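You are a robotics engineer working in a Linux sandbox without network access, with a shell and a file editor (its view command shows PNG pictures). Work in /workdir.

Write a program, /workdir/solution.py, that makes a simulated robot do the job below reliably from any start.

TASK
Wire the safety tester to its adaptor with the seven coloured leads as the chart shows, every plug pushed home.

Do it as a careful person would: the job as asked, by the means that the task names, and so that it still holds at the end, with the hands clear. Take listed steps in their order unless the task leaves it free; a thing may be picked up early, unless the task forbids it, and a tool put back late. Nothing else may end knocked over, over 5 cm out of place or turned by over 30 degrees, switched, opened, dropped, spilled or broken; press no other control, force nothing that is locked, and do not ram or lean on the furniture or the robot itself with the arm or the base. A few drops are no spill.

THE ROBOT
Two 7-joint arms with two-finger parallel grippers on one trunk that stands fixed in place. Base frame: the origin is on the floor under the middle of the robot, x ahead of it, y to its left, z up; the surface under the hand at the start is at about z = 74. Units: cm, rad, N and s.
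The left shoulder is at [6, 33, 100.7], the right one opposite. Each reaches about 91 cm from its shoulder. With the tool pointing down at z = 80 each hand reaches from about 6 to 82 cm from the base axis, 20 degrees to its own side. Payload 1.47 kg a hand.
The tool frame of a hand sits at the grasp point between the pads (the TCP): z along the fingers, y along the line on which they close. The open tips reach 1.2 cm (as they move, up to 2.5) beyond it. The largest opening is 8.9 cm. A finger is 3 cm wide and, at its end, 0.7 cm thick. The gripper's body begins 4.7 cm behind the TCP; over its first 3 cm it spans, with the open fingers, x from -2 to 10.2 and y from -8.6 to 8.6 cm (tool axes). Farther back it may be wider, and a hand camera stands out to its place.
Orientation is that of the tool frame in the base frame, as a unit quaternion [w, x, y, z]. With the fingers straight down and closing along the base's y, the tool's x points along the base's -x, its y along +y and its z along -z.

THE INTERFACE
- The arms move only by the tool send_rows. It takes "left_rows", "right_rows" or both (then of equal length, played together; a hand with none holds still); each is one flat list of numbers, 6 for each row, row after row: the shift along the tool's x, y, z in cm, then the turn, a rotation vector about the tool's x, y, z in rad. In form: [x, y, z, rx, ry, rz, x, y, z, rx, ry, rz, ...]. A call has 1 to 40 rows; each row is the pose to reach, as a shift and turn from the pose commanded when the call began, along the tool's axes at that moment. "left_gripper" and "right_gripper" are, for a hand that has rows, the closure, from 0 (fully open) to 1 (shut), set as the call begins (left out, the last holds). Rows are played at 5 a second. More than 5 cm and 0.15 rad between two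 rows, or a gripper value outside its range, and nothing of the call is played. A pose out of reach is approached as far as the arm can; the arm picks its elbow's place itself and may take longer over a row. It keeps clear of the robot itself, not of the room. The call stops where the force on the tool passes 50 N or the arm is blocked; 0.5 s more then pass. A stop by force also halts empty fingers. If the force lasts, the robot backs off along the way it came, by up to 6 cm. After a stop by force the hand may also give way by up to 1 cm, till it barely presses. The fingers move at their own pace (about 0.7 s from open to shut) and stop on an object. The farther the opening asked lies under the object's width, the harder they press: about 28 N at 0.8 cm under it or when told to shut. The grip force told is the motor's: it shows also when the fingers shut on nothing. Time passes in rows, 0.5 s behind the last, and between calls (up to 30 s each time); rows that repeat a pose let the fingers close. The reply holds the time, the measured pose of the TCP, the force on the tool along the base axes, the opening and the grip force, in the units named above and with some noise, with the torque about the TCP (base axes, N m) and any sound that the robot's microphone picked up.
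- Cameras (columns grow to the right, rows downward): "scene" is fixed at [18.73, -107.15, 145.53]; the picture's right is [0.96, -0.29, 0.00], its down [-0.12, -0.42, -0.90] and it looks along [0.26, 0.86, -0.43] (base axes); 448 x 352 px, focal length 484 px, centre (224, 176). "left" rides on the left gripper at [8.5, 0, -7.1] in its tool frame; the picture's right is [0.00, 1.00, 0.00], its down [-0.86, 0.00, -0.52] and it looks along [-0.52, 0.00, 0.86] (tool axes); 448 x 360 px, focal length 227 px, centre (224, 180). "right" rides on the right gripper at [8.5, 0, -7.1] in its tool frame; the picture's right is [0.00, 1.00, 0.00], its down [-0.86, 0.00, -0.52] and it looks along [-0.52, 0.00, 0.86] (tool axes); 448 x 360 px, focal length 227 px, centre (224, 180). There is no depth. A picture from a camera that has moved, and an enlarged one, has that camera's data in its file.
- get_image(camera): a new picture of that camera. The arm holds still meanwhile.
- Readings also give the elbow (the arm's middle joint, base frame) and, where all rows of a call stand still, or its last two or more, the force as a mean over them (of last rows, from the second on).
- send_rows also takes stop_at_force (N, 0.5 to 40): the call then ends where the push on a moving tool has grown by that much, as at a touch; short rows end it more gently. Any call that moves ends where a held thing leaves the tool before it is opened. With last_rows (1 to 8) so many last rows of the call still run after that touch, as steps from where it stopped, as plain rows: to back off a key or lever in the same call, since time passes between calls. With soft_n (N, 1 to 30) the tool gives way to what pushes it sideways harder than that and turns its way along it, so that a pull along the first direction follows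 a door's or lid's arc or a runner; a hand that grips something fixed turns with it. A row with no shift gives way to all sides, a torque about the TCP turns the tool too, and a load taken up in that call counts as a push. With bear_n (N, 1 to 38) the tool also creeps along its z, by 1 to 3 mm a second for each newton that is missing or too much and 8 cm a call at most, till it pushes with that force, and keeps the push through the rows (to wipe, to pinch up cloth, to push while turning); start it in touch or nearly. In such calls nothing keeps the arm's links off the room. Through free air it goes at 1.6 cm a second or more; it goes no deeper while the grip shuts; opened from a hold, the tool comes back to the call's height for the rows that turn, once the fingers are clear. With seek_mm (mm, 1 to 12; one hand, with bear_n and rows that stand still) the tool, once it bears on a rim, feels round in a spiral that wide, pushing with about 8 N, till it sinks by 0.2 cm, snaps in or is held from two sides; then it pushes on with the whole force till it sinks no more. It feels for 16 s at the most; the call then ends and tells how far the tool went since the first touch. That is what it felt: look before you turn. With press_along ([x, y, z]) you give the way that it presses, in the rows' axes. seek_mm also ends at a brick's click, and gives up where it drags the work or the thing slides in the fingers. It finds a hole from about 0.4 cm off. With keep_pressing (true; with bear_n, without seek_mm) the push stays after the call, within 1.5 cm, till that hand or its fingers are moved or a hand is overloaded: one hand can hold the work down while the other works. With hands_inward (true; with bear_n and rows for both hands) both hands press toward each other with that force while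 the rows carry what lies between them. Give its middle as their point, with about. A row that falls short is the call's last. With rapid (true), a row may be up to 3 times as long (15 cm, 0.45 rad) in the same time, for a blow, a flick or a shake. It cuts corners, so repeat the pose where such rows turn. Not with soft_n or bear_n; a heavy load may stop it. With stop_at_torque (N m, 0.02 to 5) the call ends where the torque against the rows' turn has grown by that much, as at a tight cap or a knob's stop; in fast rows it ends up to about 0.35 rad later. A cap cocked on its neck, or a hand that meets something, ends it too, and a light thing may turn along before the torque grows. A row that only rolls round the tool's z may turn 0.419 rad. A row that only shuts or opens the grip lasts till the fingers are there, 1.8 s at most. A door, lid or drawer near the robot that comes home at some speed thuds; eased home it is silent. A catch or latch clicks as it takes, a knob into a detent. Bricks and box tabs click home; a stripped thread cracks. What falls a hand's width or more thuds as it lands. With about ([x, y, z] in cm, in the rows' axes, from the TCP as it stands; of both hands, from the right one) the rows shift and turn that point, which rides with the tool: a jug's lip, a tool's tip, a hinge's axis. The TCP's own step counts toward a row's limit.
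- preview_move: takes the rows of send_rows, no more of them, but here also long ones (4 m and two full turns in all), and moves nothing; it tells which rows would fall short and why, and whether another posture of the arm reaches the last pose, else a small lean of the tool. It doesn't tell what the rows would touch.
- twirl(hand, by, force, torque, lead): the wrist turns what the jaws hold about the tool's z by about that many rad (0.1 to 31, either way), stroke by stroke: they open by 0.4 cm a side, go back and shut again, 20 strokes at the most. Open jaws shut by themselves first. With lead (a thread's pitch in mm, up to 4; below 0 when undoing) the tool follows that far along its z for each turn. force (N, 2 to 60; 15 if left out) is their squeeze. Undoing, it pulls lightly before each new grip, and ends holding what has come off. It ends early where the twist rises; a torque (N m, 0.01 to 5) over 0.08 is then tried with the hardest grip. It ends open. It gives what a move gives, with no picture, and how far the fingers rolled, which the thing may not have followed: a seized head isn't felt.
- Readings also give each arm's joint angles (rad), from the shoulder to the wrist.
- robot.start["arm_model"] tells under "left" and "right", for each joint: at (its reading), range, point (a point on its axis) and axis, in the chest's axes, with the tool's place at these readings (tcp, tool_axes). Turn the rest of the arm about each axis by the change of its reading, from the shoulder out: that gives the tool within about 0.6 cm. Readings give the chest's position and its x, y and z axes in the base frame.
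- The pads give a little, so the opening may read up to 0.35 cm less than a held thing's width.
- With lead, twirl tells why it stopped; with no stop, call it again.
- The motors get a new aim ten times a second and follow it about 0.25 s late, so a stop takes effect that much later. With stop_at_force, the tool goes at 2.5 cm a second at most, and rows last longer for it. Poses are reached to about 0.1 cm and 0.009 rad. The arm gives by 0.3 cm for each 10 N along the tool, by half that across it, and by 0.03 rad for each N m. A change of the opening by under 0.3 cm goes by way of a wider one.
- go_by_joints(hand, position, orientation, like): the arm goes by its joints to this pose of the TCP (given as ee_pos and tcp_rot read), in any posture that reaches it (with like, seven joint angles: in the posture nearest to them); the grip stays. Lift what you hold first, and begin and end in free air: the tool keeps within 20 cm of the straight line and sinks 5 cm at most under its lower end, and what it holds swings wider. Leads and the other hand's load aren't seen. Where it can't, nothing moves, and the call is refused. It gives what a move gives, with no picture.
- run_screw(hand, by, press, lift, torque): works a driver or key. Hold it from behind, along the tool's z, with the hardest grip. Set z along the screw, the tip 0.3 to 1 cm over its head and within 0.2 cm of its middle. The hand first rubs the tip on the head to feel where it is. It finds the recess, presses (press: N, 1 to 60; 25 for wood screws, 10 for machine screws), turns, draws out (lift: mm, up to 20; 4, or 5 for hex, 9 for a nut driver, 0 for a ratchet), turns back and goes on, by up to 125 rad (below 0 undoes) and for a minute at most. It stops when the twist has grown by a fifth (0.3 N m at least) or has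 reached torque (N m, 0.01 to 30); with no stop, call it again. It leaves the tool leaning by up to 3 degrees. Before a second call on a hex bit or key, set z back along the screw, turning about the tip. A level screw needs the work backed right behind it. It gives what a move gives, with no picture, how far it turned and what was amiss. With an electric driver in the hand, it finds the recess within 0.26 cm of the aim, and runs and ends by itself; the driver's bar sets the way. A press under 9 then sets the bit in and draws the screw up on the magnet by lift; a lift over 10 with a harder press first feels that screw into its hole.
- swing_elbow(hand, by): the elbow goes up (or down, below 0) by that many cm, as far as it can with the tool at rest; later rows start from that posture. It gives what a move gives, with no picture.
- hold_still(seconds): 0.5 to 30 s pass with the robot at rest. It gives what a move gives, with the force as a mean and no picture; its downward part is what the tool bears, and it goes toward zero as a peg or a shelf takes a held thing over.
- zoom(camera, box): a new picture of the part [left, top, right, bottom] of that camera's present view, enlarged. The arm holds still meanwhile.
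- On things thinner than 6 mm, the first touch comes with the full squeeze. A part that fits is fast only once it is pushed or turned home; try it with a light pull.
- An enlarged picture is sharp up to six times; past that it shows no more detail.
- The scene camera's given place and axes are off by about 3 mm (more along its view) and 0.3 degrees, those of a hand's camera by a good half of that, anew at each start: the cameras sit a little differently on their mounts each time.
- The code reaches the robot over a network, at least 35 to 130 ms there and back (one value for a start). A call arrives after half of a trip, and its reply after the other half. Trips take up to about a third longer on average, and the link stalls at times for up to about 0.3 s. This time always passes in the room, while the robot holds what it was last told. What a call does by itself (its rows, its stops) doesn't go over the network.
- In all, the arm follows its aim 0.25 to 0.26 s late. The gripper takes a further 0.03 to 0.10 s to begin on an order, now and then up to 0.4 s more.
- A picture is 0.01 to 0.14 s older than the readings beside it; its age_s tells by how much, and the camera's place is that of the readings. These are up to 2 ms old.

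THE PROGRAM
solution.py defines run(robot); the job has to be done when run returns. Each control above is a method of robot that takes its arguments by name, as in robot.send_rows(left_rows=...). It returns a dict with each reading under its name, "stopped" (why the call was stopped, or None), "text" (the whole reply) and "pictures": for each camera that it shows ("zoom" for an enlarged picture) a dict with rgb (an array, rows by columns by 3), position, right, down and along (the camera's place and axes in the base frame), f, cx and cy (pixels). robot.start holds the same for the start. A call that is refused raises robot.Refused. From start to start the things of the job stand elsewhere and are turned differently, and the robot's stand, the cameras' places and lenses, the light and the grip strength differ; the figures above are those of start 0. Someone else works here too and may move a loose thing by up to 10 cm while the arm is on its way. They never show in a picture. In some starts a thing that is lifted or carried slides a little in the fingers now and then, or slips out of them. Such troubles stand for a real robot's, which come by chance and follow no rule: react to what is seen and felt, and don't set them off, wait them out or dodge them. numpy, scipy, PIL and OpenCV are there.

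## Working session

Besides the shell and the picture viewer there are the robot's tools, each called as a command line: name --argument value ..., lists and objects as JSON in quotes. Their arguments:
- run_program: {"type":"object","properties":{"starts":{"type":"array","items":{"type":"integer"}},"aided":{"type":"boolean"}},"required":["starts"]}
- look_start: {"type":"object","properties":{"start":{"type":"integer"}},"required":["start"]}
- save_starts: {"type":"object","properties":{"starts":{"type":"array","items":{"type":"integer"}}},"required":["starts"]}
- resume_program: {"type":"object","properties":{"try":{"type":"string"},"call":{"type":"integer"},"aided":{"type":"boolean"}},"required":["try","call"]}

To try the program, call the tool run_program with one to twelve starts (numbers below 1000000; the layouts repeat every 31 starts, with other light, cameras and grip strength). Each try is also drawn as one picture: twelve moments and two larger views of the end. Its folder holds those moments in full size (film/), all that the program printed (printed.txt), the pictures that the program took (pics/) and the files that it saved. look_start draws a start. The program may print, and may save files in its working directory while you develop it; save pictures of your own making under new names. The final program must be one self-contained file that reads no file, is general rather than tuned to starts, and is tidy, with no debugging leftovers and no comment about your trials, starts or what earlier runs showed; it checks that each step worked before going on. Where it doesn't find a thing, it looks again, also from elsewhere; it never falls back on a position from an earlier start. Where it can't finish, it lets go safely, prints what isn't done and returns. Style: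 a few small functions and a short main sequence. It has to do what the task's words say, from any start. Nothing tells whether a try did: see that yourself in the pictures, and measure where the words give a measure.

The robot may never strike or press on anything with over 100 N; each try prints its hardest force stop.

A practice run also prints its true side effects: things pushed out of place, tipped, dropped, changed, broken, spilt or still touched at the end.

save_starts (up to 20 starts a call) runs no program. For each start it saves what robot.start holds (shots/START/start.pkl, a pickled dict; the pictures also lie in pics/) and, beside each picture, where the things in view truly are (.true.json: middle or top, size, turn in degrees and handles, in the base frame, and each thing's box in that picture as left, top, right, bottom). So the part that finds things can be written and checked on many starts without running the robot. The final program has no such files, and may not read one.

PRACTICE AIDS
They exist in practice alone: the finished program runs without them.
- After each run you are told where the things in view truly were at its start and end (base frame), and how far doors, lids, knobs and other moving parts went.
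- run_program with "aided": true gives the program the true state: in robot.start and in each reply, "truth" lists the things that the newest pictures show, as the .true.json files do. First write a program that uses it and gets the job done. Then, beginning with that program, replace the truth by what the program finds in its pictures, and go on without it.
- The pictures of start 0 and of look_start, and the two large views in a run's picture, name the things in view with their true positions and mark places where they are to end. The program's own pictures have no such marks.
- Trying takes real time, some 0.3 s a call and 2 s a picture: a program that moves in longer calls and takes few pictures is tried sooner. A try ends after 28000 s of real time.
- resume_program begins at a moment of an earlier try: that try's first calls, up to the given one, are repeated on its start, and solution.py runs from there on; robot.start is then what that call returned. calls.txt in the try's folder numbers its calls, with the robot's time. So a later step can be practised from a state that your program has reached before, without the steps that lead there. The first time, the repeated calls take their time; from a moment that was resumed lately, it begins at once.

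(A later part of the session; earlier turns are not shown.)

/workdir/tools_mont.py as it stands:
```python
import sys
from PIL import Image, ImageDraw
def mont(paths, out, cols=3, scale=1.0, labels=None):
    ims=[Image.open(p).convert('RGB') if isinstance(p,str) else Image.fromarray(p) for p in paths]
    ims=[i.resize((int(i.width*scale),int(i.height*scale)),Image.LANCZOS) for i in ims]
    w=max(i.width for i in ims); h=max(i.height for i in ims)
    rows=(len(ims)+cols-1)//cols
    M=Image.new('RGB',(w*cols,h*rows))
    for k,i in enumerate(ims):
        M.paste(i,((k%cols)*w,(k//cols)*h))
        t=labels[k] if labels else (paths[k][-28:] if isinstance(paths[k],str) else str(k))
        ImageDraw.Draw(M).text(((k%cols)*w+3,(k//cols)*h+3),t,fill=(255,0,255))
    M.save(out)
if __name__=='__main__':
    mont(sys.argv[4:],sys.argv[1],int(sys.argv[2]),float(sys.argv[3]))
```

```bash
cd /workdir && cat src/50_job.py dbg.py build.sh off.py maps.py pics.py fake.py
```

```text
# ---------------------------------------------------------------- the job

SURVEY_ZOOMS = ([30, 45, 230, 205], [218, 45, 418, 205])
HOVER_ZOOM, GRIP_ZOOM, SOCKET_ZOOM = [112, 60, 336, 240], [149, 170, 299, 290], [140, 105, 308, 240]


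def locate_boxes(arms):
    """Spots both boxes from afar, then measures each with the camera of the hand on its side."""
    for x, spread, lean in ((44, 15, 0.45), (38, 20, 0.5), (50, 16, 0.55)):
        arms.move_both({hand: [(x, SIDE[hand] * spread, CLEAR_Z + 3, 0, lean)] for hand in HANDS}, gap=WORK_GAP)
        boxes = spot_boxes([arms.look(hand, [0, 0, 448, 360]) for hand in HANDS])
        for hand in HANDS if boxes else ():
            arms.approach(hand, pose_at(boxes[hand].middle + (-16, 0, 11.5), 0, 0.65))
            boxes[hand] = measure_box(arms.look(hand, SOCKET_ZOOM), boxes[hand])
        if boxes and all(boxes.values()):
            return boxes
    return None


class Wiring:
    """The state of the job and the steps that advance it."""

    def __init__(self, arms, boxes):
        self.arms, self.boxes = arms, boxes
        self.home, self.misses, self.current = set(), Counter(), None

    def open_sides(self, colour):
        return [side for side in SIDE if (colour, side) not in self.home]

    def survey(self, ahead=0.0, spread=21.0):
        x, y, _ = (self.boxes["left"].middle + self.boxes["right"].middle) / 2
        watch = {hand: (x - 29 + ahead, y + SIDE[hand] * spread, BENCH_Z + 36) for hand in HANDS}
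        self.arms.move_both({hand: [self.arms.raised(hand), easy_pose(hand, watch[hand], 0.2)] for hand in HANDS},
                            gap=WORK_GAP)
        views = [self.arms.look(hand, zoom, self.boxes.values()) for hand in HANDS for zoom in SURVEY_ZOOMS]
        return Sight(views, (x - 42, y - 56), (x + 16, y + 48))

    def inspect(self, hand, pose, zoom):
        view = self.arms.look(hand, zoom, self.boxes.values())
        return Sight([view], pose[:2] - 12, pose[:2] + 12)

    def hover(self, hand, pose):
        """Looks at the bench from just above a grip."""
        above = [pose_at((*pose[:2], z), pose[3]) for z in (CLEAR_Z, HOVER_Z)]
        self.arms.approach(hand, *above)
        return self.inspect(hand, pose, HOVER_ZOOM)

    def next_lead(self, sight, loose):
        """The lead that is begun, else one that lies on top and whose cable will bury no plug."""
        def cost(colour):
            others = [plug for other in loose if other != colour for plug in loose[other]]
            buried = sum(apart(drape(self.boxes, colour), plug.place((-0.7, 0, 0))).min() < 2.5 for plug in others)
            awkward = sum(covered(sight, plug) > 0.06 or crowded(grip_on(plug), others) for plug in loose[colour])
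            way = apart(loose[colour][0].at, drape(self.boxes, colour).mean(0))
            return 3 * awkward + 2 * buried + 0.1 * way + 2 * self.misses[colour] - 9 * (colour == self.current)

        return min((colour for colour in loose if len(loose[colour]) == len(self.open_sides(colour))),
                   key=cost, default=None)

    def advance(self, sight, colour, plugs):
        """Moves one plug of a lead: home if it can go there now, else to a better place."""
        ends = dict(zip(self.open_sides(colour), sorted(plugs, key=lambda plug: -plug.at[1])))
        sockets = {side: self.boxes[side].socket(colour) for side in SIDE}
        places = {side: ends[side].at if side in ends else sockets[side] for side in SIDE}

        def ready(side):
            way = sockets[side] - places[OTHER[side]]
            return SIDE[side] * way[1] > -2 and apart(way, 0) < SLACK

        side = max(ends, key=lambda side: (ready(side), apart(places[side], sockets[side])))
        plug, other_end = ends[side], places[OTHER[side]]
        takers = hands_for(seat_pose(self.boxes, colour, side, -3), self.boxes) if ready(side) else []
        hands = sorted(hands_for(grip_on(plug), self.boxes), key=lambda hand: (takers + [hand]).index(hand))
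        NOTE('advance', colour, side, plug.at, '%.2f' % plug.yaw, 'ready', ready(side), hands, takers, dict(self.misses))
        if not hands or self.misses[colour] % 3 == 2:
            return self.draw_out(sight, plug, side, other_end)
        hand = hands[0]
        close = self.hover(hand, grip_on(plug))
        plug = min(close.plugs(colour), key=lambda seen: apart(seen.at, ends[side].at), default=None)
        if plug is None or apart(plug.at, ends[side].at) > 2.5 or abs(wrap(plug.yaw - ends[side].yaw)) > 0.5:
            NOTE('moved', plug and (plug.at, plug.yaw))
            return False
        others = [seen for name in CHART for seen in close.plugs(name) if apart(seen.at, plug.at) > 0.5]
        NOTE('close', plug.at, '%.2f m%.2f covered %.3f clutter %.3f' % (plug.yaw, plug.match, covered(close, plug), clutter(close, colour, grip_on(plug))), crowded(grip_on(plug), others))
        if covered(close, plug) > 0.06 or crowded(grip_on(plug), others):
            return self.draw_out(sight, plug, side, other_end)
        if not self.take(hand, plug):
            return False
        if hand in takers and self.plug_in(hand, colour, side):
            return True
        rest = resting_place(sight, self.boxes, hand, colour, side, other_end, grip_on)
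        return self.lay_down(hand, rest) and hand not in takers

    def close_on(self, hand, pose, low, high):
        """Comes down on a pose and shuts the fingers; whether they hold something of that width."""
        arms = self.arms
        arms.move(hand, shifted(pose, up=4), shifted(pose, up=1.5), pose, step=3)
        if arms.force(hand)[2] < 12:
            arms.trim(hand, pose)
            arms.move(hand, arms.goal[hand], gap=0)
        return low < arms.gap(hand) < high

    def take(self, hand, plug):
        """Grips a plug and slides it back from under anything that lies on its pin."""
        grip = grip_on(plug)
        if self.close_on(hand, grip, 1.0, 1.35):
            close = self.inspect(hand, grip, GRIP_ZOOM)
            own = close.share(plug.colour, plug.place(corners(span(-1, 1, 0.1), 0, 0.55))).mean()
            NOTE('held own %.2f covered %.3f' % (own, covered(close, plug)))
            if own > 0.5 and covered(close, plug) < 0.06:
                return self.arms.move(hand, shifted(grip, -2, up=0.6), shifted(grip, -3, up=3), step=2)
        return self.let_go(hand, WORK_GAP) and False

    def carry(self, hand, goal):
        """Takes what a hand holds over to a pose, well in front of the boxes; whether it still holds it."""
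        here, lane = self.arms.goal[hand], self.boxes["left"].middle[0] - 10
        return self.arms.approach(hand, pose_at((*here[:2], CARRY_Z), here[3]),
                                  pose_at((min(here[0], lane), here[1], CARRY_Z), here[3]),
                                  pose_at((min(goal[0], lane), goal[1], CARRY_Z), goal[3]),
                                  shifted(goal, up=1.5), goal, step=3.5) and self.arms.gap(hand) > 0.1

    def let_go(self, hand, gap):
        here = self.arms.goal[hand]
        return self.arms.move(hand, here, shifted(here, up=2), self.arms.raised(hand), gap=gap)

    def lay_down(self, hand, pose):
        arrived = pose is not None and self.arms.gap(hand) > 0.1 and self.carry(hand, shifted(pose, up=0.2))
        return self.let_go(hand, WORK_GAP) and arrived

    def plug_in(self, hand, colour, side):
        """Feels the held plug into its socket and pushes until it snaps; else backs off with it."""
        arms, box = self.arms, self.boxes[side]
        ready = seat_pose(self.boxes, colour, side, -PIN - 0.8)
        if not self.carry(hand, ready) or arms.gap(hand) < 1.0:
            return False
        arms.trim(hand, ready)
        arms.look(hand, [168, 215, 280, 305])
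        arms.move(hand, *[arms.goal[hand]] * 3, bear_n=17, seek_mm=7, press_along=[-1, 0, 0])
        NOTE('seek', colour, side, (arms.pose(hand) - seat_pose(self.boxes, colour, side))[:4], 'snap' in arms.reading["text"])
        if "snap" not in arms.reading["text"]:
            arms.look(hand, [168, 215, 280, 305])
            arms.move(hand, shifted(ready, -1), step=1.5)
            return False
        box.middle[1] += 0.7 * (arms.pose(hand)[1] - seat_pose(self.boxes, colour, side)[1])
        self.home.add((colour, side))
        self.let_go(hand, RELEASE_GAP)
        return True

    def draw_out(self, sight, plug, side, other_end):
        """Pulls a plug that can't be gripped into the open by a free stretch of its cable."""
        arms, colour, options = self.arms, plug.colour, []
        for length, (at, yaw) in enumerate(follow(sight, plug), 3):
            for flip in (0, np.pi):
                pose = pose_at((*at[:2], PINCH_Z), yaw + flip)
                cost = (60 * clutter(sight, colour, pose) + 0.3 * flip
                        + 0.15 * abs(length - 4 - 4 * (self.misses[colour] % 4)))
                options += [(cost, hand, tuple(pose), length, flip) for hand in hands_for(pose, self.boxes)[:1]]
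        if not options:
            return False
        _, hand, pose, length, flip = min(options)
        NOTE('draw_out', colour, min(options), len(options))
        pose = np.array(pose)
        close, offsets = self.hover(hand, pose), span(-2, 2, 0.1)
        lines = pose[:3] + lattice(span(-1, 1, 0.2), offsets, CABLE_Z - PINCH_Z)[:, :, 0] @ turned(pose[3]).T
        evidence = close.share(colour, lines).mean(0)
        pose = shifted(pose, left=offsets[(evidence - 0.05 * np.abs(offsets)).argmax()])
        NOTE('cable evidence %.2f clutter %.3f' % (evidence.max(), clutter(close, colour, pose)), pose)
        if evidence.max() < 0.3 or not self.close_on(hand, pose, 0.05, 0.55):
            return self.let_go(hand, WORK_GAP) and False
        rest = resting_place(sight, self.boxes, hand, colour, side, other_end, lambda plug: pose_at(
            plug.place((-min(length, 8), 0, PICK_Z - PLUG_Z)), plug.yaw + flip))
        back = shifted(pose, -8 * np.cos(flip), up=3)
        if reaches(hand, back):
            arms.move(hand, back, step=1, stop_at_force=6)
        return self.lay_down(hand, rest)


def run(robot):
    arms = Arms(robot)
    arms.unwind()
    job = Wiring(arms, locate_boxes(arms))
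    for _ in range(MAX_STEPS):
        sight = job.survey()
        loose = {colour: sight.plugs(colour)[:len(job.open_sides(colour))] for colour in CHART if job.open_sides(colour)}
        if not loose:
            break
        NOTE('loose', {c: [(tuple(np.round(p.at[:2], 1).tolist()), round(float(p.yaw), 1), round(float(p.match), 2)) for p in ps] for c, ps in loose.items()})
        job.current = job.next_lead(sight, loose)
        if job.current is None:
            break
        if job.advance(sight, job.current, loose[job.current]):
            job.misses[job.current] = 0
        else:
            job.misses[job.current] += 1
    print('home', len(job.home), 'missing', [(c, s) for c in CHART for s in job.open_sides(c)])
MAX_STEPS = 34


# ---- development logging
import json, time, pickle
np.set_printoptions(precision=2, suppress=True, linewidth=200)
class Logged:
    def __init__(s, r): s.r=r; s.start=r.start; s.Refused=r.Refused; s.n=0; s.t0=time.time(); s.log=open('log.txt','w'); s.last=r.start
    def __getattr__(s, name):
        def f(**k):
            t=time.time(); r=getattr(s.r,name)(**k); s.n+=1
            if 'left_ee_pos' in r: s.last=r
            if r.get('pictures'):
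                json.dump({'truth':r.get('truth'),'hand':k.get('camera'),'gap':s.last.get(str(k.get('camera'))+'_finger_gap'),'why':WHY()},open('t%03d.json'%s.n,'w'))
                s.log.write('%03d %s %s %s\n'%(s.n,name,k,WHY()))
            else:
                hs=[h for h in HANDS if h+'_rows' in k or k.get('hand')==h] or HANDS
                ex=[l for l in r['text'].split('\n') if l and not l.startswith(('left_','right_','clock','chest','left joints','right joints','stops so far'))]
                s.log.write('%03d t%.1f r%.0f(%.1f) %s %s n%d %s %s %s\n'%(s.n,r.get('clock',0),time.time()-s.t0,time.time()-t,WHY(),name[:4],len(k.get(hs[0]+'_rows',[]))//6,
                    {a:b for a,b in k.items() if 'rows' not in a and 'gripper' not in a} or '',
                    ' | '.join('%s %s y%.2f F%s g%.2f j7 %.2f'%(h[0],r[h+'_ee_pos'],2*np.arctan2(-r[h+'_tcp_rot'][1],r[h+'_tcp_rot'][2]),r[h+'_force'],r[h+'_finger_gap'],r[h+'_joint angles'][6]) for h in hs if h+'_ee_pos' in r),ex or ''))
            s.log.flush()
            return r
        return f
def WHY():
    import traceback
    return '>'.join(f.name for f in traceback.extract_stack() if f.name not in ('f','WHY','send','move','move_both','<genexpr>','<listcomp>','<dictcomp>','<module>','run','look') and 'solution' in f.filename)[-40:]
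_run=run
def NOTE(*a):
    LOG.log.write('   # '+' '.join(str(x) for x in a)+'\n'); LOG.log.flush()
def run(robot):
    global LOG
    LOG=Logged(robot); _run(LOG)
cd /workdir; cat src/[0-9]*.py dbg.py > solution.py; python3 -c "import solution"
import json, glob, numpy as np, cv2, time, os
from PIL import Image
from scipy.spatial.transform import Rotation
G={}
for f in sorted(glob.glob('/workdir/src/[0-9]*.py')): exec(compile(open(f).read(),f,'exec'),G)
globals().update({k:v for k,v in G.items() if not k.startswith('__')})
np.set_printoptions(precision=2,suppress=True,linewidth=200)
def loadpic(p):
    d=json.load(open(p.replace('.png','.json'))); d['rgb']=np.array(Image.open(p).convert('RGB')); return d
def poseof(d):
    r,dn,a=[np.array(d[k]) for k in ('right','down','along')]
    x=-0.8557*dn-0.5175*a; z=-0.5175*dn+0.8557*a
    p=np.array(d['position'])-8.5*x+7.1*z
    return np.array([*p,np.arctan2(-r[0],r[1]),np.arcsin(-x[2])])
def view(p,gap=2.4,boxes=()):
    d=loadpic(p); return View(d,poseof(d),gap,boxes)
PAL={'brown':(150,70,30),'blue':(0,0,255),'green':(0,200,0),'red':(255,0,0),'black':(0,0,0),'yellow':(255,255,0),'white':(255,255,255),'grey':(0,200,200),'wood':(130,120,110)}
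def labels(v):
    im=sum(v.shares[n][...,None]*np.array(c) for n,c in PAL.items())
    im[v.open==0]=im[v.open==0]*.4+np.array([80,0,80]); return im.clip(0,255).astype(np.uint8)
def draw(v,im,p,s=1,col=(255,0,255),pitch=0):
    for part in (BODY_SHAPE,*TAIL_SHAPE,PIN_SHAPE):
        uv=(v.project(p.at+part@turned(p.yaw,pitch).T)+.5)*s-.5
        cv2.polylines(im,[cv2.convexHull((uv*16).astype(np.int32))],True,col,1,cv2.LINE_AA,4)
    uv=v.project(p.at)*s; cv2.putText(im,'%s%.2f'%(p.colour[:3],p.match),(int(uv[0])+6,int(uv[1])),0,.33,(255,0,255))
def shots(d):
    """(png path, meta) for each picture the program took."""
    ps=[p for p in sorted(glob.glob(d+'/pics/*.png'),key=lambda p:int(os.path.basename(p).split('_')[0])) if not os.path.basename(p).startswith('000_')]
    ts=sorted(glob.glob(d+'/t[0-9]*.json'),key=lambda p:int(os.path.basename(p)[1:-5]))
    return [(p,dict(json.load(open(t)),n=int(os.path.basename(t)[1:-5]))) for p,t in zip(ps,ts)]
def trueplugs(metas):
    T={}
    for m in metas:
        for e in m['truth'] or []:
            if 'test plug' in e['name']:
                y=np.deg2rad(e['yaw']+90); T[(e['name'],round(e['centre'][0]),round(e['centre'][1]))]=Plug(e['name'].split()[0],np.array(e['centre'])-.38*heading(y),y)
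    return list(T.values())
"""python3 maps.py RUN [first last] : top-down composites of each survey -> tmp/a.png"""
import sys,re
from off import *
from tools_mont import mont
def surveys(d):
    out=[];cur=[]
    for p,m in shots(d):
        if m['why'].endswith('survey') and (not cur or m['n']==cur[-1][1]['n']+1): cur.append((p,m))
        else:
            if cur: out.append(cur)
            cur=[(p,m)] if m['why'].endswith('survey') else []
    return out+([cur] if cur else [])
def getboxes(d):
    sh=[s for s in shots(d) if 'locate_boxes' in s[1]['why']][-4:]
    b=spot_boxes([view(p) for p,_ in sh[:2]]); return {h:measure_box(view(sh[2+i][0]),b[h]) for i,h in enumerate(HANDS)}
def topdown(ss,c,cell=.2):
    vs=[view(p) for p,_ in ss]; g=lattice(span(c[0]+9,c[0]-33,cell) if 0 else np.arange(c[0]+9,c[0]-33,-cell),np.arange(c[1]+42,c[1]-44,-cell),74.6)[:,:,0]
    best=Sight(vs,(0,0),(1,1)).best(g); im=np.zeros(g.shape,np.uint8)
    for i,v in enumerate(vs):
        for k in range(3): im[best==i,k]=v.sample(v.rgb[...,k],g[best==i])
    return im
if __name__=='__main__':
    d='runs/'+sys.argv[1]; b=getboxes(d); c=(b['left'].middle+b['right'].middle)/2; S=surveys(d)
    log=open(d+'/log.txt').read().split('\n'); lab=[]
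    for ss in S:
        i=next(i for i,l in enumerate(log) if l.startswith('%03d '%ss[-1][1]['n']))
        a=next((l for l in log[i:i+4] if '# advance' in l),''); lab.append('%d: %s'%(ss[0][1]['n'],' '.join(a.split()[2:4])))
    a,z=(int(sys.argv[2]),int(sys.argv[3])) if len(sys.argv)>2 else (0,28)
    cell=.2 if z-a>12 else .14
    mont([topdown(ss,c,cell) for ss in S[a:z]],'tmp/a.png',4 if z-a>12 else 3,1,['%d/'%(a+i)+l for i,l in enumerate(lab[a:z])]); print(len(S))
"""python3 pics.py RUN why-suffix|n,n,n [labels] [max]"""
import sys
from off import *
from tools_mont import mont
out=[];lab=[]
for d in sys.argv[1].split(','):
  for p,m in shots('runs/'+d):
    if m['why'].endswith(sys.argv[2]) or str(m['n']) in sys.argv[2].split(','):
        v=view(p,m['gap'] or 2.4); out.append(v.rgb.astype(np.uint8)); lab.append('%d %s'%(m['n'],m['why'][-20:]))
        if len(sys.argv)>3 and sys.argv[3]=='1': out.append(labels(v)); lab.append('')
n=int(sys.argv[4]) if len(sys.argv)>4 else 48; out=out[:n]
cols=3 if len(out)<=6 else 4 if len(out)<=12 else 6 if len(out)<=24 else 8
mont(out,'tmp/a.png',cols,min(1,1700/448/cols),lab)
"""Dry run: a fake robot that replays saved pictures, to catch coding errors."""
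import sys,numpy as np,pickle,off
import solution as S
from scipy.spatial.transform import Rotation as R
d=sys.argv[1]; sh=off.shots(d)
class Fake:
    class Refused(Exception): pass
    def __init__(s):
        s.start=pickle.load(open('shots/0/start.pkl','rb')); s.r=dict(s.start); s.r['pictures']={}; s.k=0
    def send_rows(s,**k):
        r=dict(s.r); r['text']='heard: snap' if 'seek_mm' in k else ''
        for h in S.HANDS:
            if h+'_rows' in k:
                rows=np.reshape(k[h+'_rows'],(-1,6)); assert len(rows)<=40
                p=np.vstack([np.zeros(6),rows]); assert np.linalg.norm(np.diff(p[:,:3],axis=0),axis=1).max()<5.001
                assert (R.from_rotvec(p[:-1,3:]).inv()*R.from_rotvec(p[1:,3:])).magnitude().max()<.15
                q=r[h+'_tcp_rot']; Q=R.from_quat([*q[1:],q[0]]); r[h+'_ee_pos']=np.round(r[h+'_ee_pos']+Q.apply(rows[-1,:3]),2).tolist()
                q=(Q*R.from_rotvec(rows[-1,3:])).as_quat(); r[h+'_tcp_rot']=[q[3],*q[:3]]
                if h+'_gripper' in k: r[h+'_finger_gap']=max(8.9*(1-k[h+'_gripper']),float(sys.argv[2]))
        s.r=r; return r
    def zoom(s,camera,box):
        # warp the saved survey pictures onto the new camera through the bench plane
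        import cv2
        s.k+=1
        if s.k<=4: return {'pictures':{'zoom':off.loadpic(sh[s.k-1][0])}}
        q=s.r[camera+'_tcp_rot']; Q=R.from_quat([*q[1:],q[0]]); z=448/(box[2]-box[0])
        pic=dict(position=s.r[camera+'_ee_pos']+Q.apply([8.5,0,-7.1]),right=Q.apply([0,1,0]),down=Q.apply([-.8557,0,-.5175]),along=Q.apply([-.5175,0,.8557]),f=227.3*z,cx=(224-box[0])*z,cy=(180-box[1])*z)
        u,v=np.meshgrid(np.arange(448),np.arange(360)); ray=pic['along']+((u-pic['cx'])/pic['f'])[...,None]*pic['right']+((v-pic['cy'])/pic['f'])[...,None]*pic['down']
        P=pic['position']+ray*((74.6-pic['position'][2])/ray[...,2])[...,None]; im=np.zeros((360,448,3))
        for i in (4,7):
            w=off.view(sh[i][0]); ok=w.sample(w.clear,P)>.99
            im[ok]=np.stack([w.sample(w.rgb[...,c],P) for c in range(3)],-1)[ok]
        return {'pictures':{'zoom':dict(pic,rgb=im)}}
import os; os.makedirs('tmp/fake',exist_ok=True); f=Fake(); sh=[(os.path.abspath(p),m) for p,m in sh]; os.chdir('tmp/fake'); S.MAX_STEPS=int(sys.argv[3]); S.run(f)
```

```bash
cd /workdir && ls runs; grep "#" runs/010_start21/log.txt | cut -c1-260 | head -70
```

```text
002_start1
004_start0
005_start0
006_start0
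007_start13
007_start16
007_start18
007_start21
007_start25
007_start28
007_start3
007_start4
007_start42
007_start46
007_start7
007_start9
008_start13
008_start16
008_start18
008_start21
008_start25
008_start28
008_start3
008_start42
008_start46
008_start7
009_start0
010_start0
010_start13
010_start21
   # loose {'brown': [((54.6, -7.0), 0.6, 0.86), ((51.4, -3.1), 0.6, 0.82)], 'blue': [((52.0, -37.4), -0.1, 0.87), ((51.7, -42.7), -0.1, 0.86)], 'green': [((52.1, 19.2), 0.1, 0.92), ((52.6, 13.9), 0.1, 0.89)], 'red': [((49.8, -23.8), 0.4, 0.9), ((51.6, -28.5),
   # advance yellow left [ 50.3  -12.13  74.6 ] -0.33 ready True ['left', 'right'] ['left', 'right'] {}
   # close [ 50.39 -12.31  74.6 ] -0.35 m0.95 covered 0.000 clutter 0.157 False
   # held own 1.00 covered 0.108
   # loose {'brown': [((51.8, -3.0), 0.6, 0.84), ((55.0, -7.6), 0.5, 0.83)], 'blue': [((52.0, -37.5), -0.1, 0.87), ((51.8, -42.7), -0.1, 0.86)], 'green': [((52.3, 19.3), 0.1, 0.92), ((52.8, 14.0), 0.2, 0.9)], 'red': [((49.8, -23.8), 0.4, 0.9), ((51.6, -28.5), 
   # advance yellow left [ 50.5  -11.97  74.6 ] -0.35 ready True ['left', 'right'] ['left', 'right'] {'yellow': 1}
   # close [ 50.51 -12.12  74.6 ] -0.37 m0.95 covered 0.000 clutter 0.155 False
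   # held own 1.00 covered 0.074
   # loose {'brown': [((51.3, -3.0), 0.6, 0.83), ((54.4, -7.6), 0.5, 0.82)], 'blue': [((52.0, -37.4), -0.1, 0.86), ((51.7, -42.7), -0.1, 0.86)], 'green': [((52.0, 19.2), 0.1, 0.91), ((52.5, 13.9), 0.2, 0.88)], 'red': [((49.8, -23.8), 0.4, 0.88), ((51.6, -28.5)
   # advance yellow left [ 50.55 -11.73  74.6 ] -0.33 ready True ['left', 'right'] ['left', 'right'] {'yellow': 2}
   # draw_out yellow (np.float32(3.4203105), 'right', (np.float64(29.582588459825907), np.float64(-4.754263723877628), np.float64(76.55), np.float64(1.2273009183012762), np.float64(0.0)), 24, 0) 40
   # cable evidence 1.00 clutter 0.047 [29.39 -4.69 76.55  1.23  0.  ]
   # loose {'brown': [((53.2, -7.5), 0.4, 0.85), ((51.5, -3.1), 0.6, 0.83)], 'blue': [((52.0, -37.4), -0.1, 0.87), ((51.7, -42.7), -0.1, 0.86)], 'green': [((52.2, 19.2), 0.1, 0.92), ((52.6, 13.8), 0.1, 0.89)], 'red': [((49.8, -23.8), 0.3, 0.9), ((51.7, -28.5),
   # advance yellow left [ 48.47 -12.37  74.6 ] -0.18 ready True ['left', 'right'] ['left', 'right'] {'yellow': 0}
   # close [ 48.64 -12.5   74.6 ] -0.19 m0.95 covered 0.000 clutter 0.112 False
   # held own 1.00 covered 0.003
   # seek yellow left [ 0.14 -0.1   0.16  0.01] True
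   # loose {'brown': [((53.3, -7.5), 0.5, 0.87), ((51.7, -1.1), -0.3, 0.51)], 'blue': [((52.0, -37.4), -0.1, 0.87), ((51.8, -42.7), -0.1, 0.86)], 'green': [((52.1, 19.2), 0.1, 0.92), ((52.5, 13.9), 0.2, 0.89)], 'red': [((51.6, -28.5), 0.2, 0.89), ((49.8, -23.8
   # advance yellow right [ 42.37 -15.48  74.6 ] -0.47 ready True ['right', 'left'] ['right', 'left'] {'yellow': 0}
   # close [ 42.45 -15.73  74.6 ] -0.47 m0.95 covered 0.000 clutter 0.123 False
   # held own 1.00 covered 0.002
   # seek yellow right [ 0.49  0.07  0.1  -0.  ] True
   # loose {'brown': [((53.3, -7.6), 0.6, 0.87)], 'blue': [((52.0, -37.5), -0.1, 0.87), ((51.7, -42.7), -0.1, 0.87)], 'green': [((52.2, 19.2), 0.1, 0.92), ((52.6, 13.8), 0.1, 0.88)], 'red': [((49.7, -23.8), 0.4, 0.89), ((51.6, -28.5), 0.2, 0.89)], 'black': [((
   # advance white right [53.07  2.53 74.6 ] -0.27 ready True ['right', 'left'] ['right'] {'yellow': 0}
   # close [52.87  2.76 74.6 ] -0.27 m0.91 covered 0.000 clutter 0.041 False
   # held own 0.23 covered 0.018
   # loose {'brown': [((53.4, -7.5), 0.6, 0.87)], 'blue': [((51.9, -37.5), -0.1, 0.87), ((51.7, -42.8), -0.1, 0.86)], 'green': [((52.1, 19.2), 0.1, 0.92), ((52.6, 13.8), 0.1, 0.89)], 'red': [((49.8, -23.8), 0.4, 0.9), ((51.6, -28.6), 0.2, 0.89)], 'black': [((4
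   # advance white right [53.15  2.66 74.6 ] -0.27 ready True ['right', 'left'] ['right'] {'yellow': 0, 'white': 1}
   # close [53.03  2.84 74.6 ] -0.27 m0.91 covered 0.000 clutter 0.046 False
   # held own 0.26 covered 0.028
   # loose {'brown': [((53.4, -7.5), 0.6, 0.87)], 'blue': [((52.0, -37.5), -0.1, 0.87), ((51.7, -42.7), -0.1, 0.85)], 'green': [((52.2, 19.2), 0.1, 0.92), ((52.6, 13.9), 0.2, 0.89)], 'red': [((51.6, -28.5), 0.2, 0.89), ((49.8, -23.8), 0.4, 0.89)], 'black': [((
   # advance white right [53.27  2.86 74.6 ] -0.27 ready True ['right', 'left'] ['right'] {'yellow': 0, 'white': 2}
   # draw_out white (np.float32(1.7111275), 'left', (np.float64(43.19340587594602), np.float64(4.927829835491745), np.float64(76.55), np.float64(-0.21269908169872542), np.float64(0.0)), 10, 0) 34
   # cable evidence 0.96 clutter 0.022 [43.19  4.93 76.55 -0.21  0.  ]
   # loose {'brown': [((53.4, -7.5), 0.6, 0.87)], 'blue': [((52.0, -37.5), -0.1, 0.87), ((51.7, -42.7), -0.1, 0.86)], 'green': [((52.1, 19.0), 0.4, 0.9), ((52.4, 13.2), 0.8, 0.89)], 'red': [((49.8, -23.8), 0.4, 0.89), ((51.6, -28.5), 0.2, 0.89)], 'black': [((4
   # advance white right [ 39.35 -19.97  74.6 ] 0.00 ready True ['right', 'left'] ['right'] {'yellow': 0, 'white': 0}
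   # close [ 39.35 -19.89  74.6 ] 0.04 m0.84 covered 0.000 clutter 0.054 False
   # held own 0.30 covered 0.021
   # loose {'brown': [((53.3, -7.6), 0.6, 0.88)], 'blue': [((51.9, -37.5), -0.1, 0.87), ((51.7, -42.7), -0.1, 0.86)], 'green': [((52.1, 19.0), 0.4, 0.9), ((52.4, 13.2), 0.8, 0.88)], 'red': [((49.7, -23.8), 0.4, 0.89), ((51.6, -28.5), 0.2, 0.89)], 'black': [((4
   # advance white right [ 39.31 -19.69  74.6 ] 0.06 ready True ['right', 'left'] ['right'] {'yellow': 0, 'white': 1}
   # close [ 39.47 -19.77  74.6 ] 0.00 m0.83 covered 0.000 clutter 0.060 False
   # held own 0.20 covered 0.043
   # loose {'brown': [((53.3, -7.6), 0.6, 0.87)], 'blue': [((51.9, -37.5), -0.1, 0.87), ((51.7, -42.8), -0.1, 0.86)], 'green': [((52.1, 19.0), 0.4, 0.9), ((52.4, 13.2), 0.8, 0.89)], 'red': [((51.6, -28.6), 0.2, 0.89), ((49.7, -23.8), 0.4, 0.88)], 'black': [((4
   # advance white right [ 39.41 -19.73  74.6 ] 0.00 ready True ['right', 'left'] ['right'] {'yellow': 0, 'white': 2}
   # draw_out white (np.float32(1.2966022), 'right', (np.float64(29.34968526152829), np.float64(-18.44794946385557), np.float64(76.55), np.float64(-0.5399999999999999), np.float64(0.0)), 10, 0) 10
   # cable evidence 0.98 clutter 0.030 [ 29.35 -18.45  76.55  -0.54   0.  ]
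   # loose {'brown': [((53.4, -7.5), 0.6, 0.86)], 'blue': [((52.0, -37.5), -0.1, 0.87), ((51.7, -42.7), -0.1, 0.87)], 'green': [((52.1, 19.0), 0.5, 0.9), ((52.4, 13.1), 0.8, 0.89)], 'red': [((49.8, -23.8), 0.4, 0.9), ((51.6, -28.5), 0.2, 0.88)], 'black': [((43
   # advance white right [ 38.86 -21.62  74.6 ] -0.08 ready True ['right', 'left'] ['right'] {'yellow': 0, 'white': 0}
   # close [ 39.   -21.72  74.6 ] -0.10 m0.88 covered 0.000 clutter 0.051 False
   # held own 0.07 covered 0.120
   # loose {'brown': [((53.3, -7.6), 0.6, 0.88)], 'blue': [((52.0, -37.5), -0.1, 0.87), ((51.7, -42.7), -0.1, 0.85)], 'green': [((52.1, 19.0), 0.4, 0.9), ((52.4, 13.1), 0.8, 0.88)], 'red': [((49.7, -23.8), 0.4, 0.9), ((51.6, -28.5), 0.2, 0.88)], 'black': [((43
   # advance white right [ 38.81 -21.53  74.6 ] -0.10 ready True ['right', 'left'] ['right'] {'yellow': 0, 'white': 1}
   # close [ 38.93 -21.56  74.6 ] -0.10 m0.86 covered 0.000 clutter 0.050 False
   # held own 0.16 covered 0.055
   # loose {'brown': [((53.3, -7.6), 0.5, 0.87)], 'blue': [((51.7, -42.7), -0.1, 0.87), ((52.0, -37.4), -0.1, 0.86)], 'green': [((52.1, 19.0), 0.4, 0.9), ((52.4, 13.2), 0.8, 0.89)], 'red': [((49.7, -23.8), 0.4, 0.91), ((51.6, -28.5), 0.2, 0.89)], 'black': [((4
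   # advance white right [ 38.9  -21.26  74.6 ] -0.08 ready True ['right', 'left'] ['right'] {'yellow': 0, 'white': 2}
   # draw_out white (np.float32(1.1329904), 'right', (np.float64(29.025010363896552), np.float64(-19.006638120122606), np.float64(76.55), np.float64(-0.6799999999999999), np.float64(0.0)), 10, 0) 8
   # cable evidence 0.98 clutter 0.029 [ 28.96 -19.08  76.55  -0.68   0.  ]
   # loose {'brown': [((53.5, -7.6), 0.5, 0.87)], 'blue': [((52.1, -37.5), -0.1, 0.87), ((51.8, -42.8), -0.1, 0.87)], 'green': [((52.1, 19.0), 0.5, 0.89), ((52.4, 13.2), 0.8, 0.89)], 'red': [((49.9, -23.8), 0.4, 0.89), ((51.7, -28.6), 0.2, 0.89)], 'black': [((
   # advance white right [ 38.86 -23.78  74.6 ] -0.10 ready True ['right', 'left'] ['right'] {'yellow': 0, 'white': 0}
   # close [ 38.99 -23.76  74.6 ] -0.10 m0.86 covered 0.000 clutter 0.050 False
   # held own 0.13 covered 0.099
   # loose {'brown': [((53.3, -7.5), 0.6, 0.88)], 'blue': [((52.0, -37.5), -0.1, 0.86), ((51.7, -42.7), -0.1, 0.86)], 'green': [((52.1, 19.0), 0.5, 0.9), ((52.4, 13.2), 0.8, 0.88)], 'red': [((51.6, -28.5), 0.2, 0.88), ((49.8, -23.7), 0.4, 0.88)], 'black': [((4
   # advance white right [ 38.78 -23.62  74.6 ] -0.08 ready True ['right', 'left'] ['right'] {'yellow': 0, 'white': 1}
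   # close [ 38.95 -23.64  74.6 ] -0.10 m0.87 covered 0.000 clutter 0.049 False
   # held own 0.16 covered 0.145
   # loose {'brown': [((53.2, -7.6), 0.6, 0.87)], 'blue': [((51.9, -37.4), -0.1, 0.86), ((51.6, -42.7), -0.1, 0.86)], 'green': [((52.1, 19.0), 0.5, 0.9), ((52.4, 13.1), 0.8, 0.89)], 'red': [((49.6, -23.7), 0.4, 0.89), ((51.6, -28.5), 0.2, 0.88)], 'black': [((4
   # advance white right [ 38.78 -23.62  74.6 ] -0.08 ready True ['right', 'left'] ['right'] {'yellow': 0, 'white': 2}
   # draw_out white (np.float32(1.6916826), 'right', (np.float64(29.737514493773787), np.float64(-21.826405428830718), np.float64(76.55), np.float64(-0.49999999999999994), np.float64(0.0)), 9, 0) 8
   # cable evidence 0.81 clutter 0.029 [ 29.74 -21.83  76.55  -0.5    0.  ]
```

```bash
cd /workdir && python3 maps.py 010_start13 0 28
```

```text
33
```

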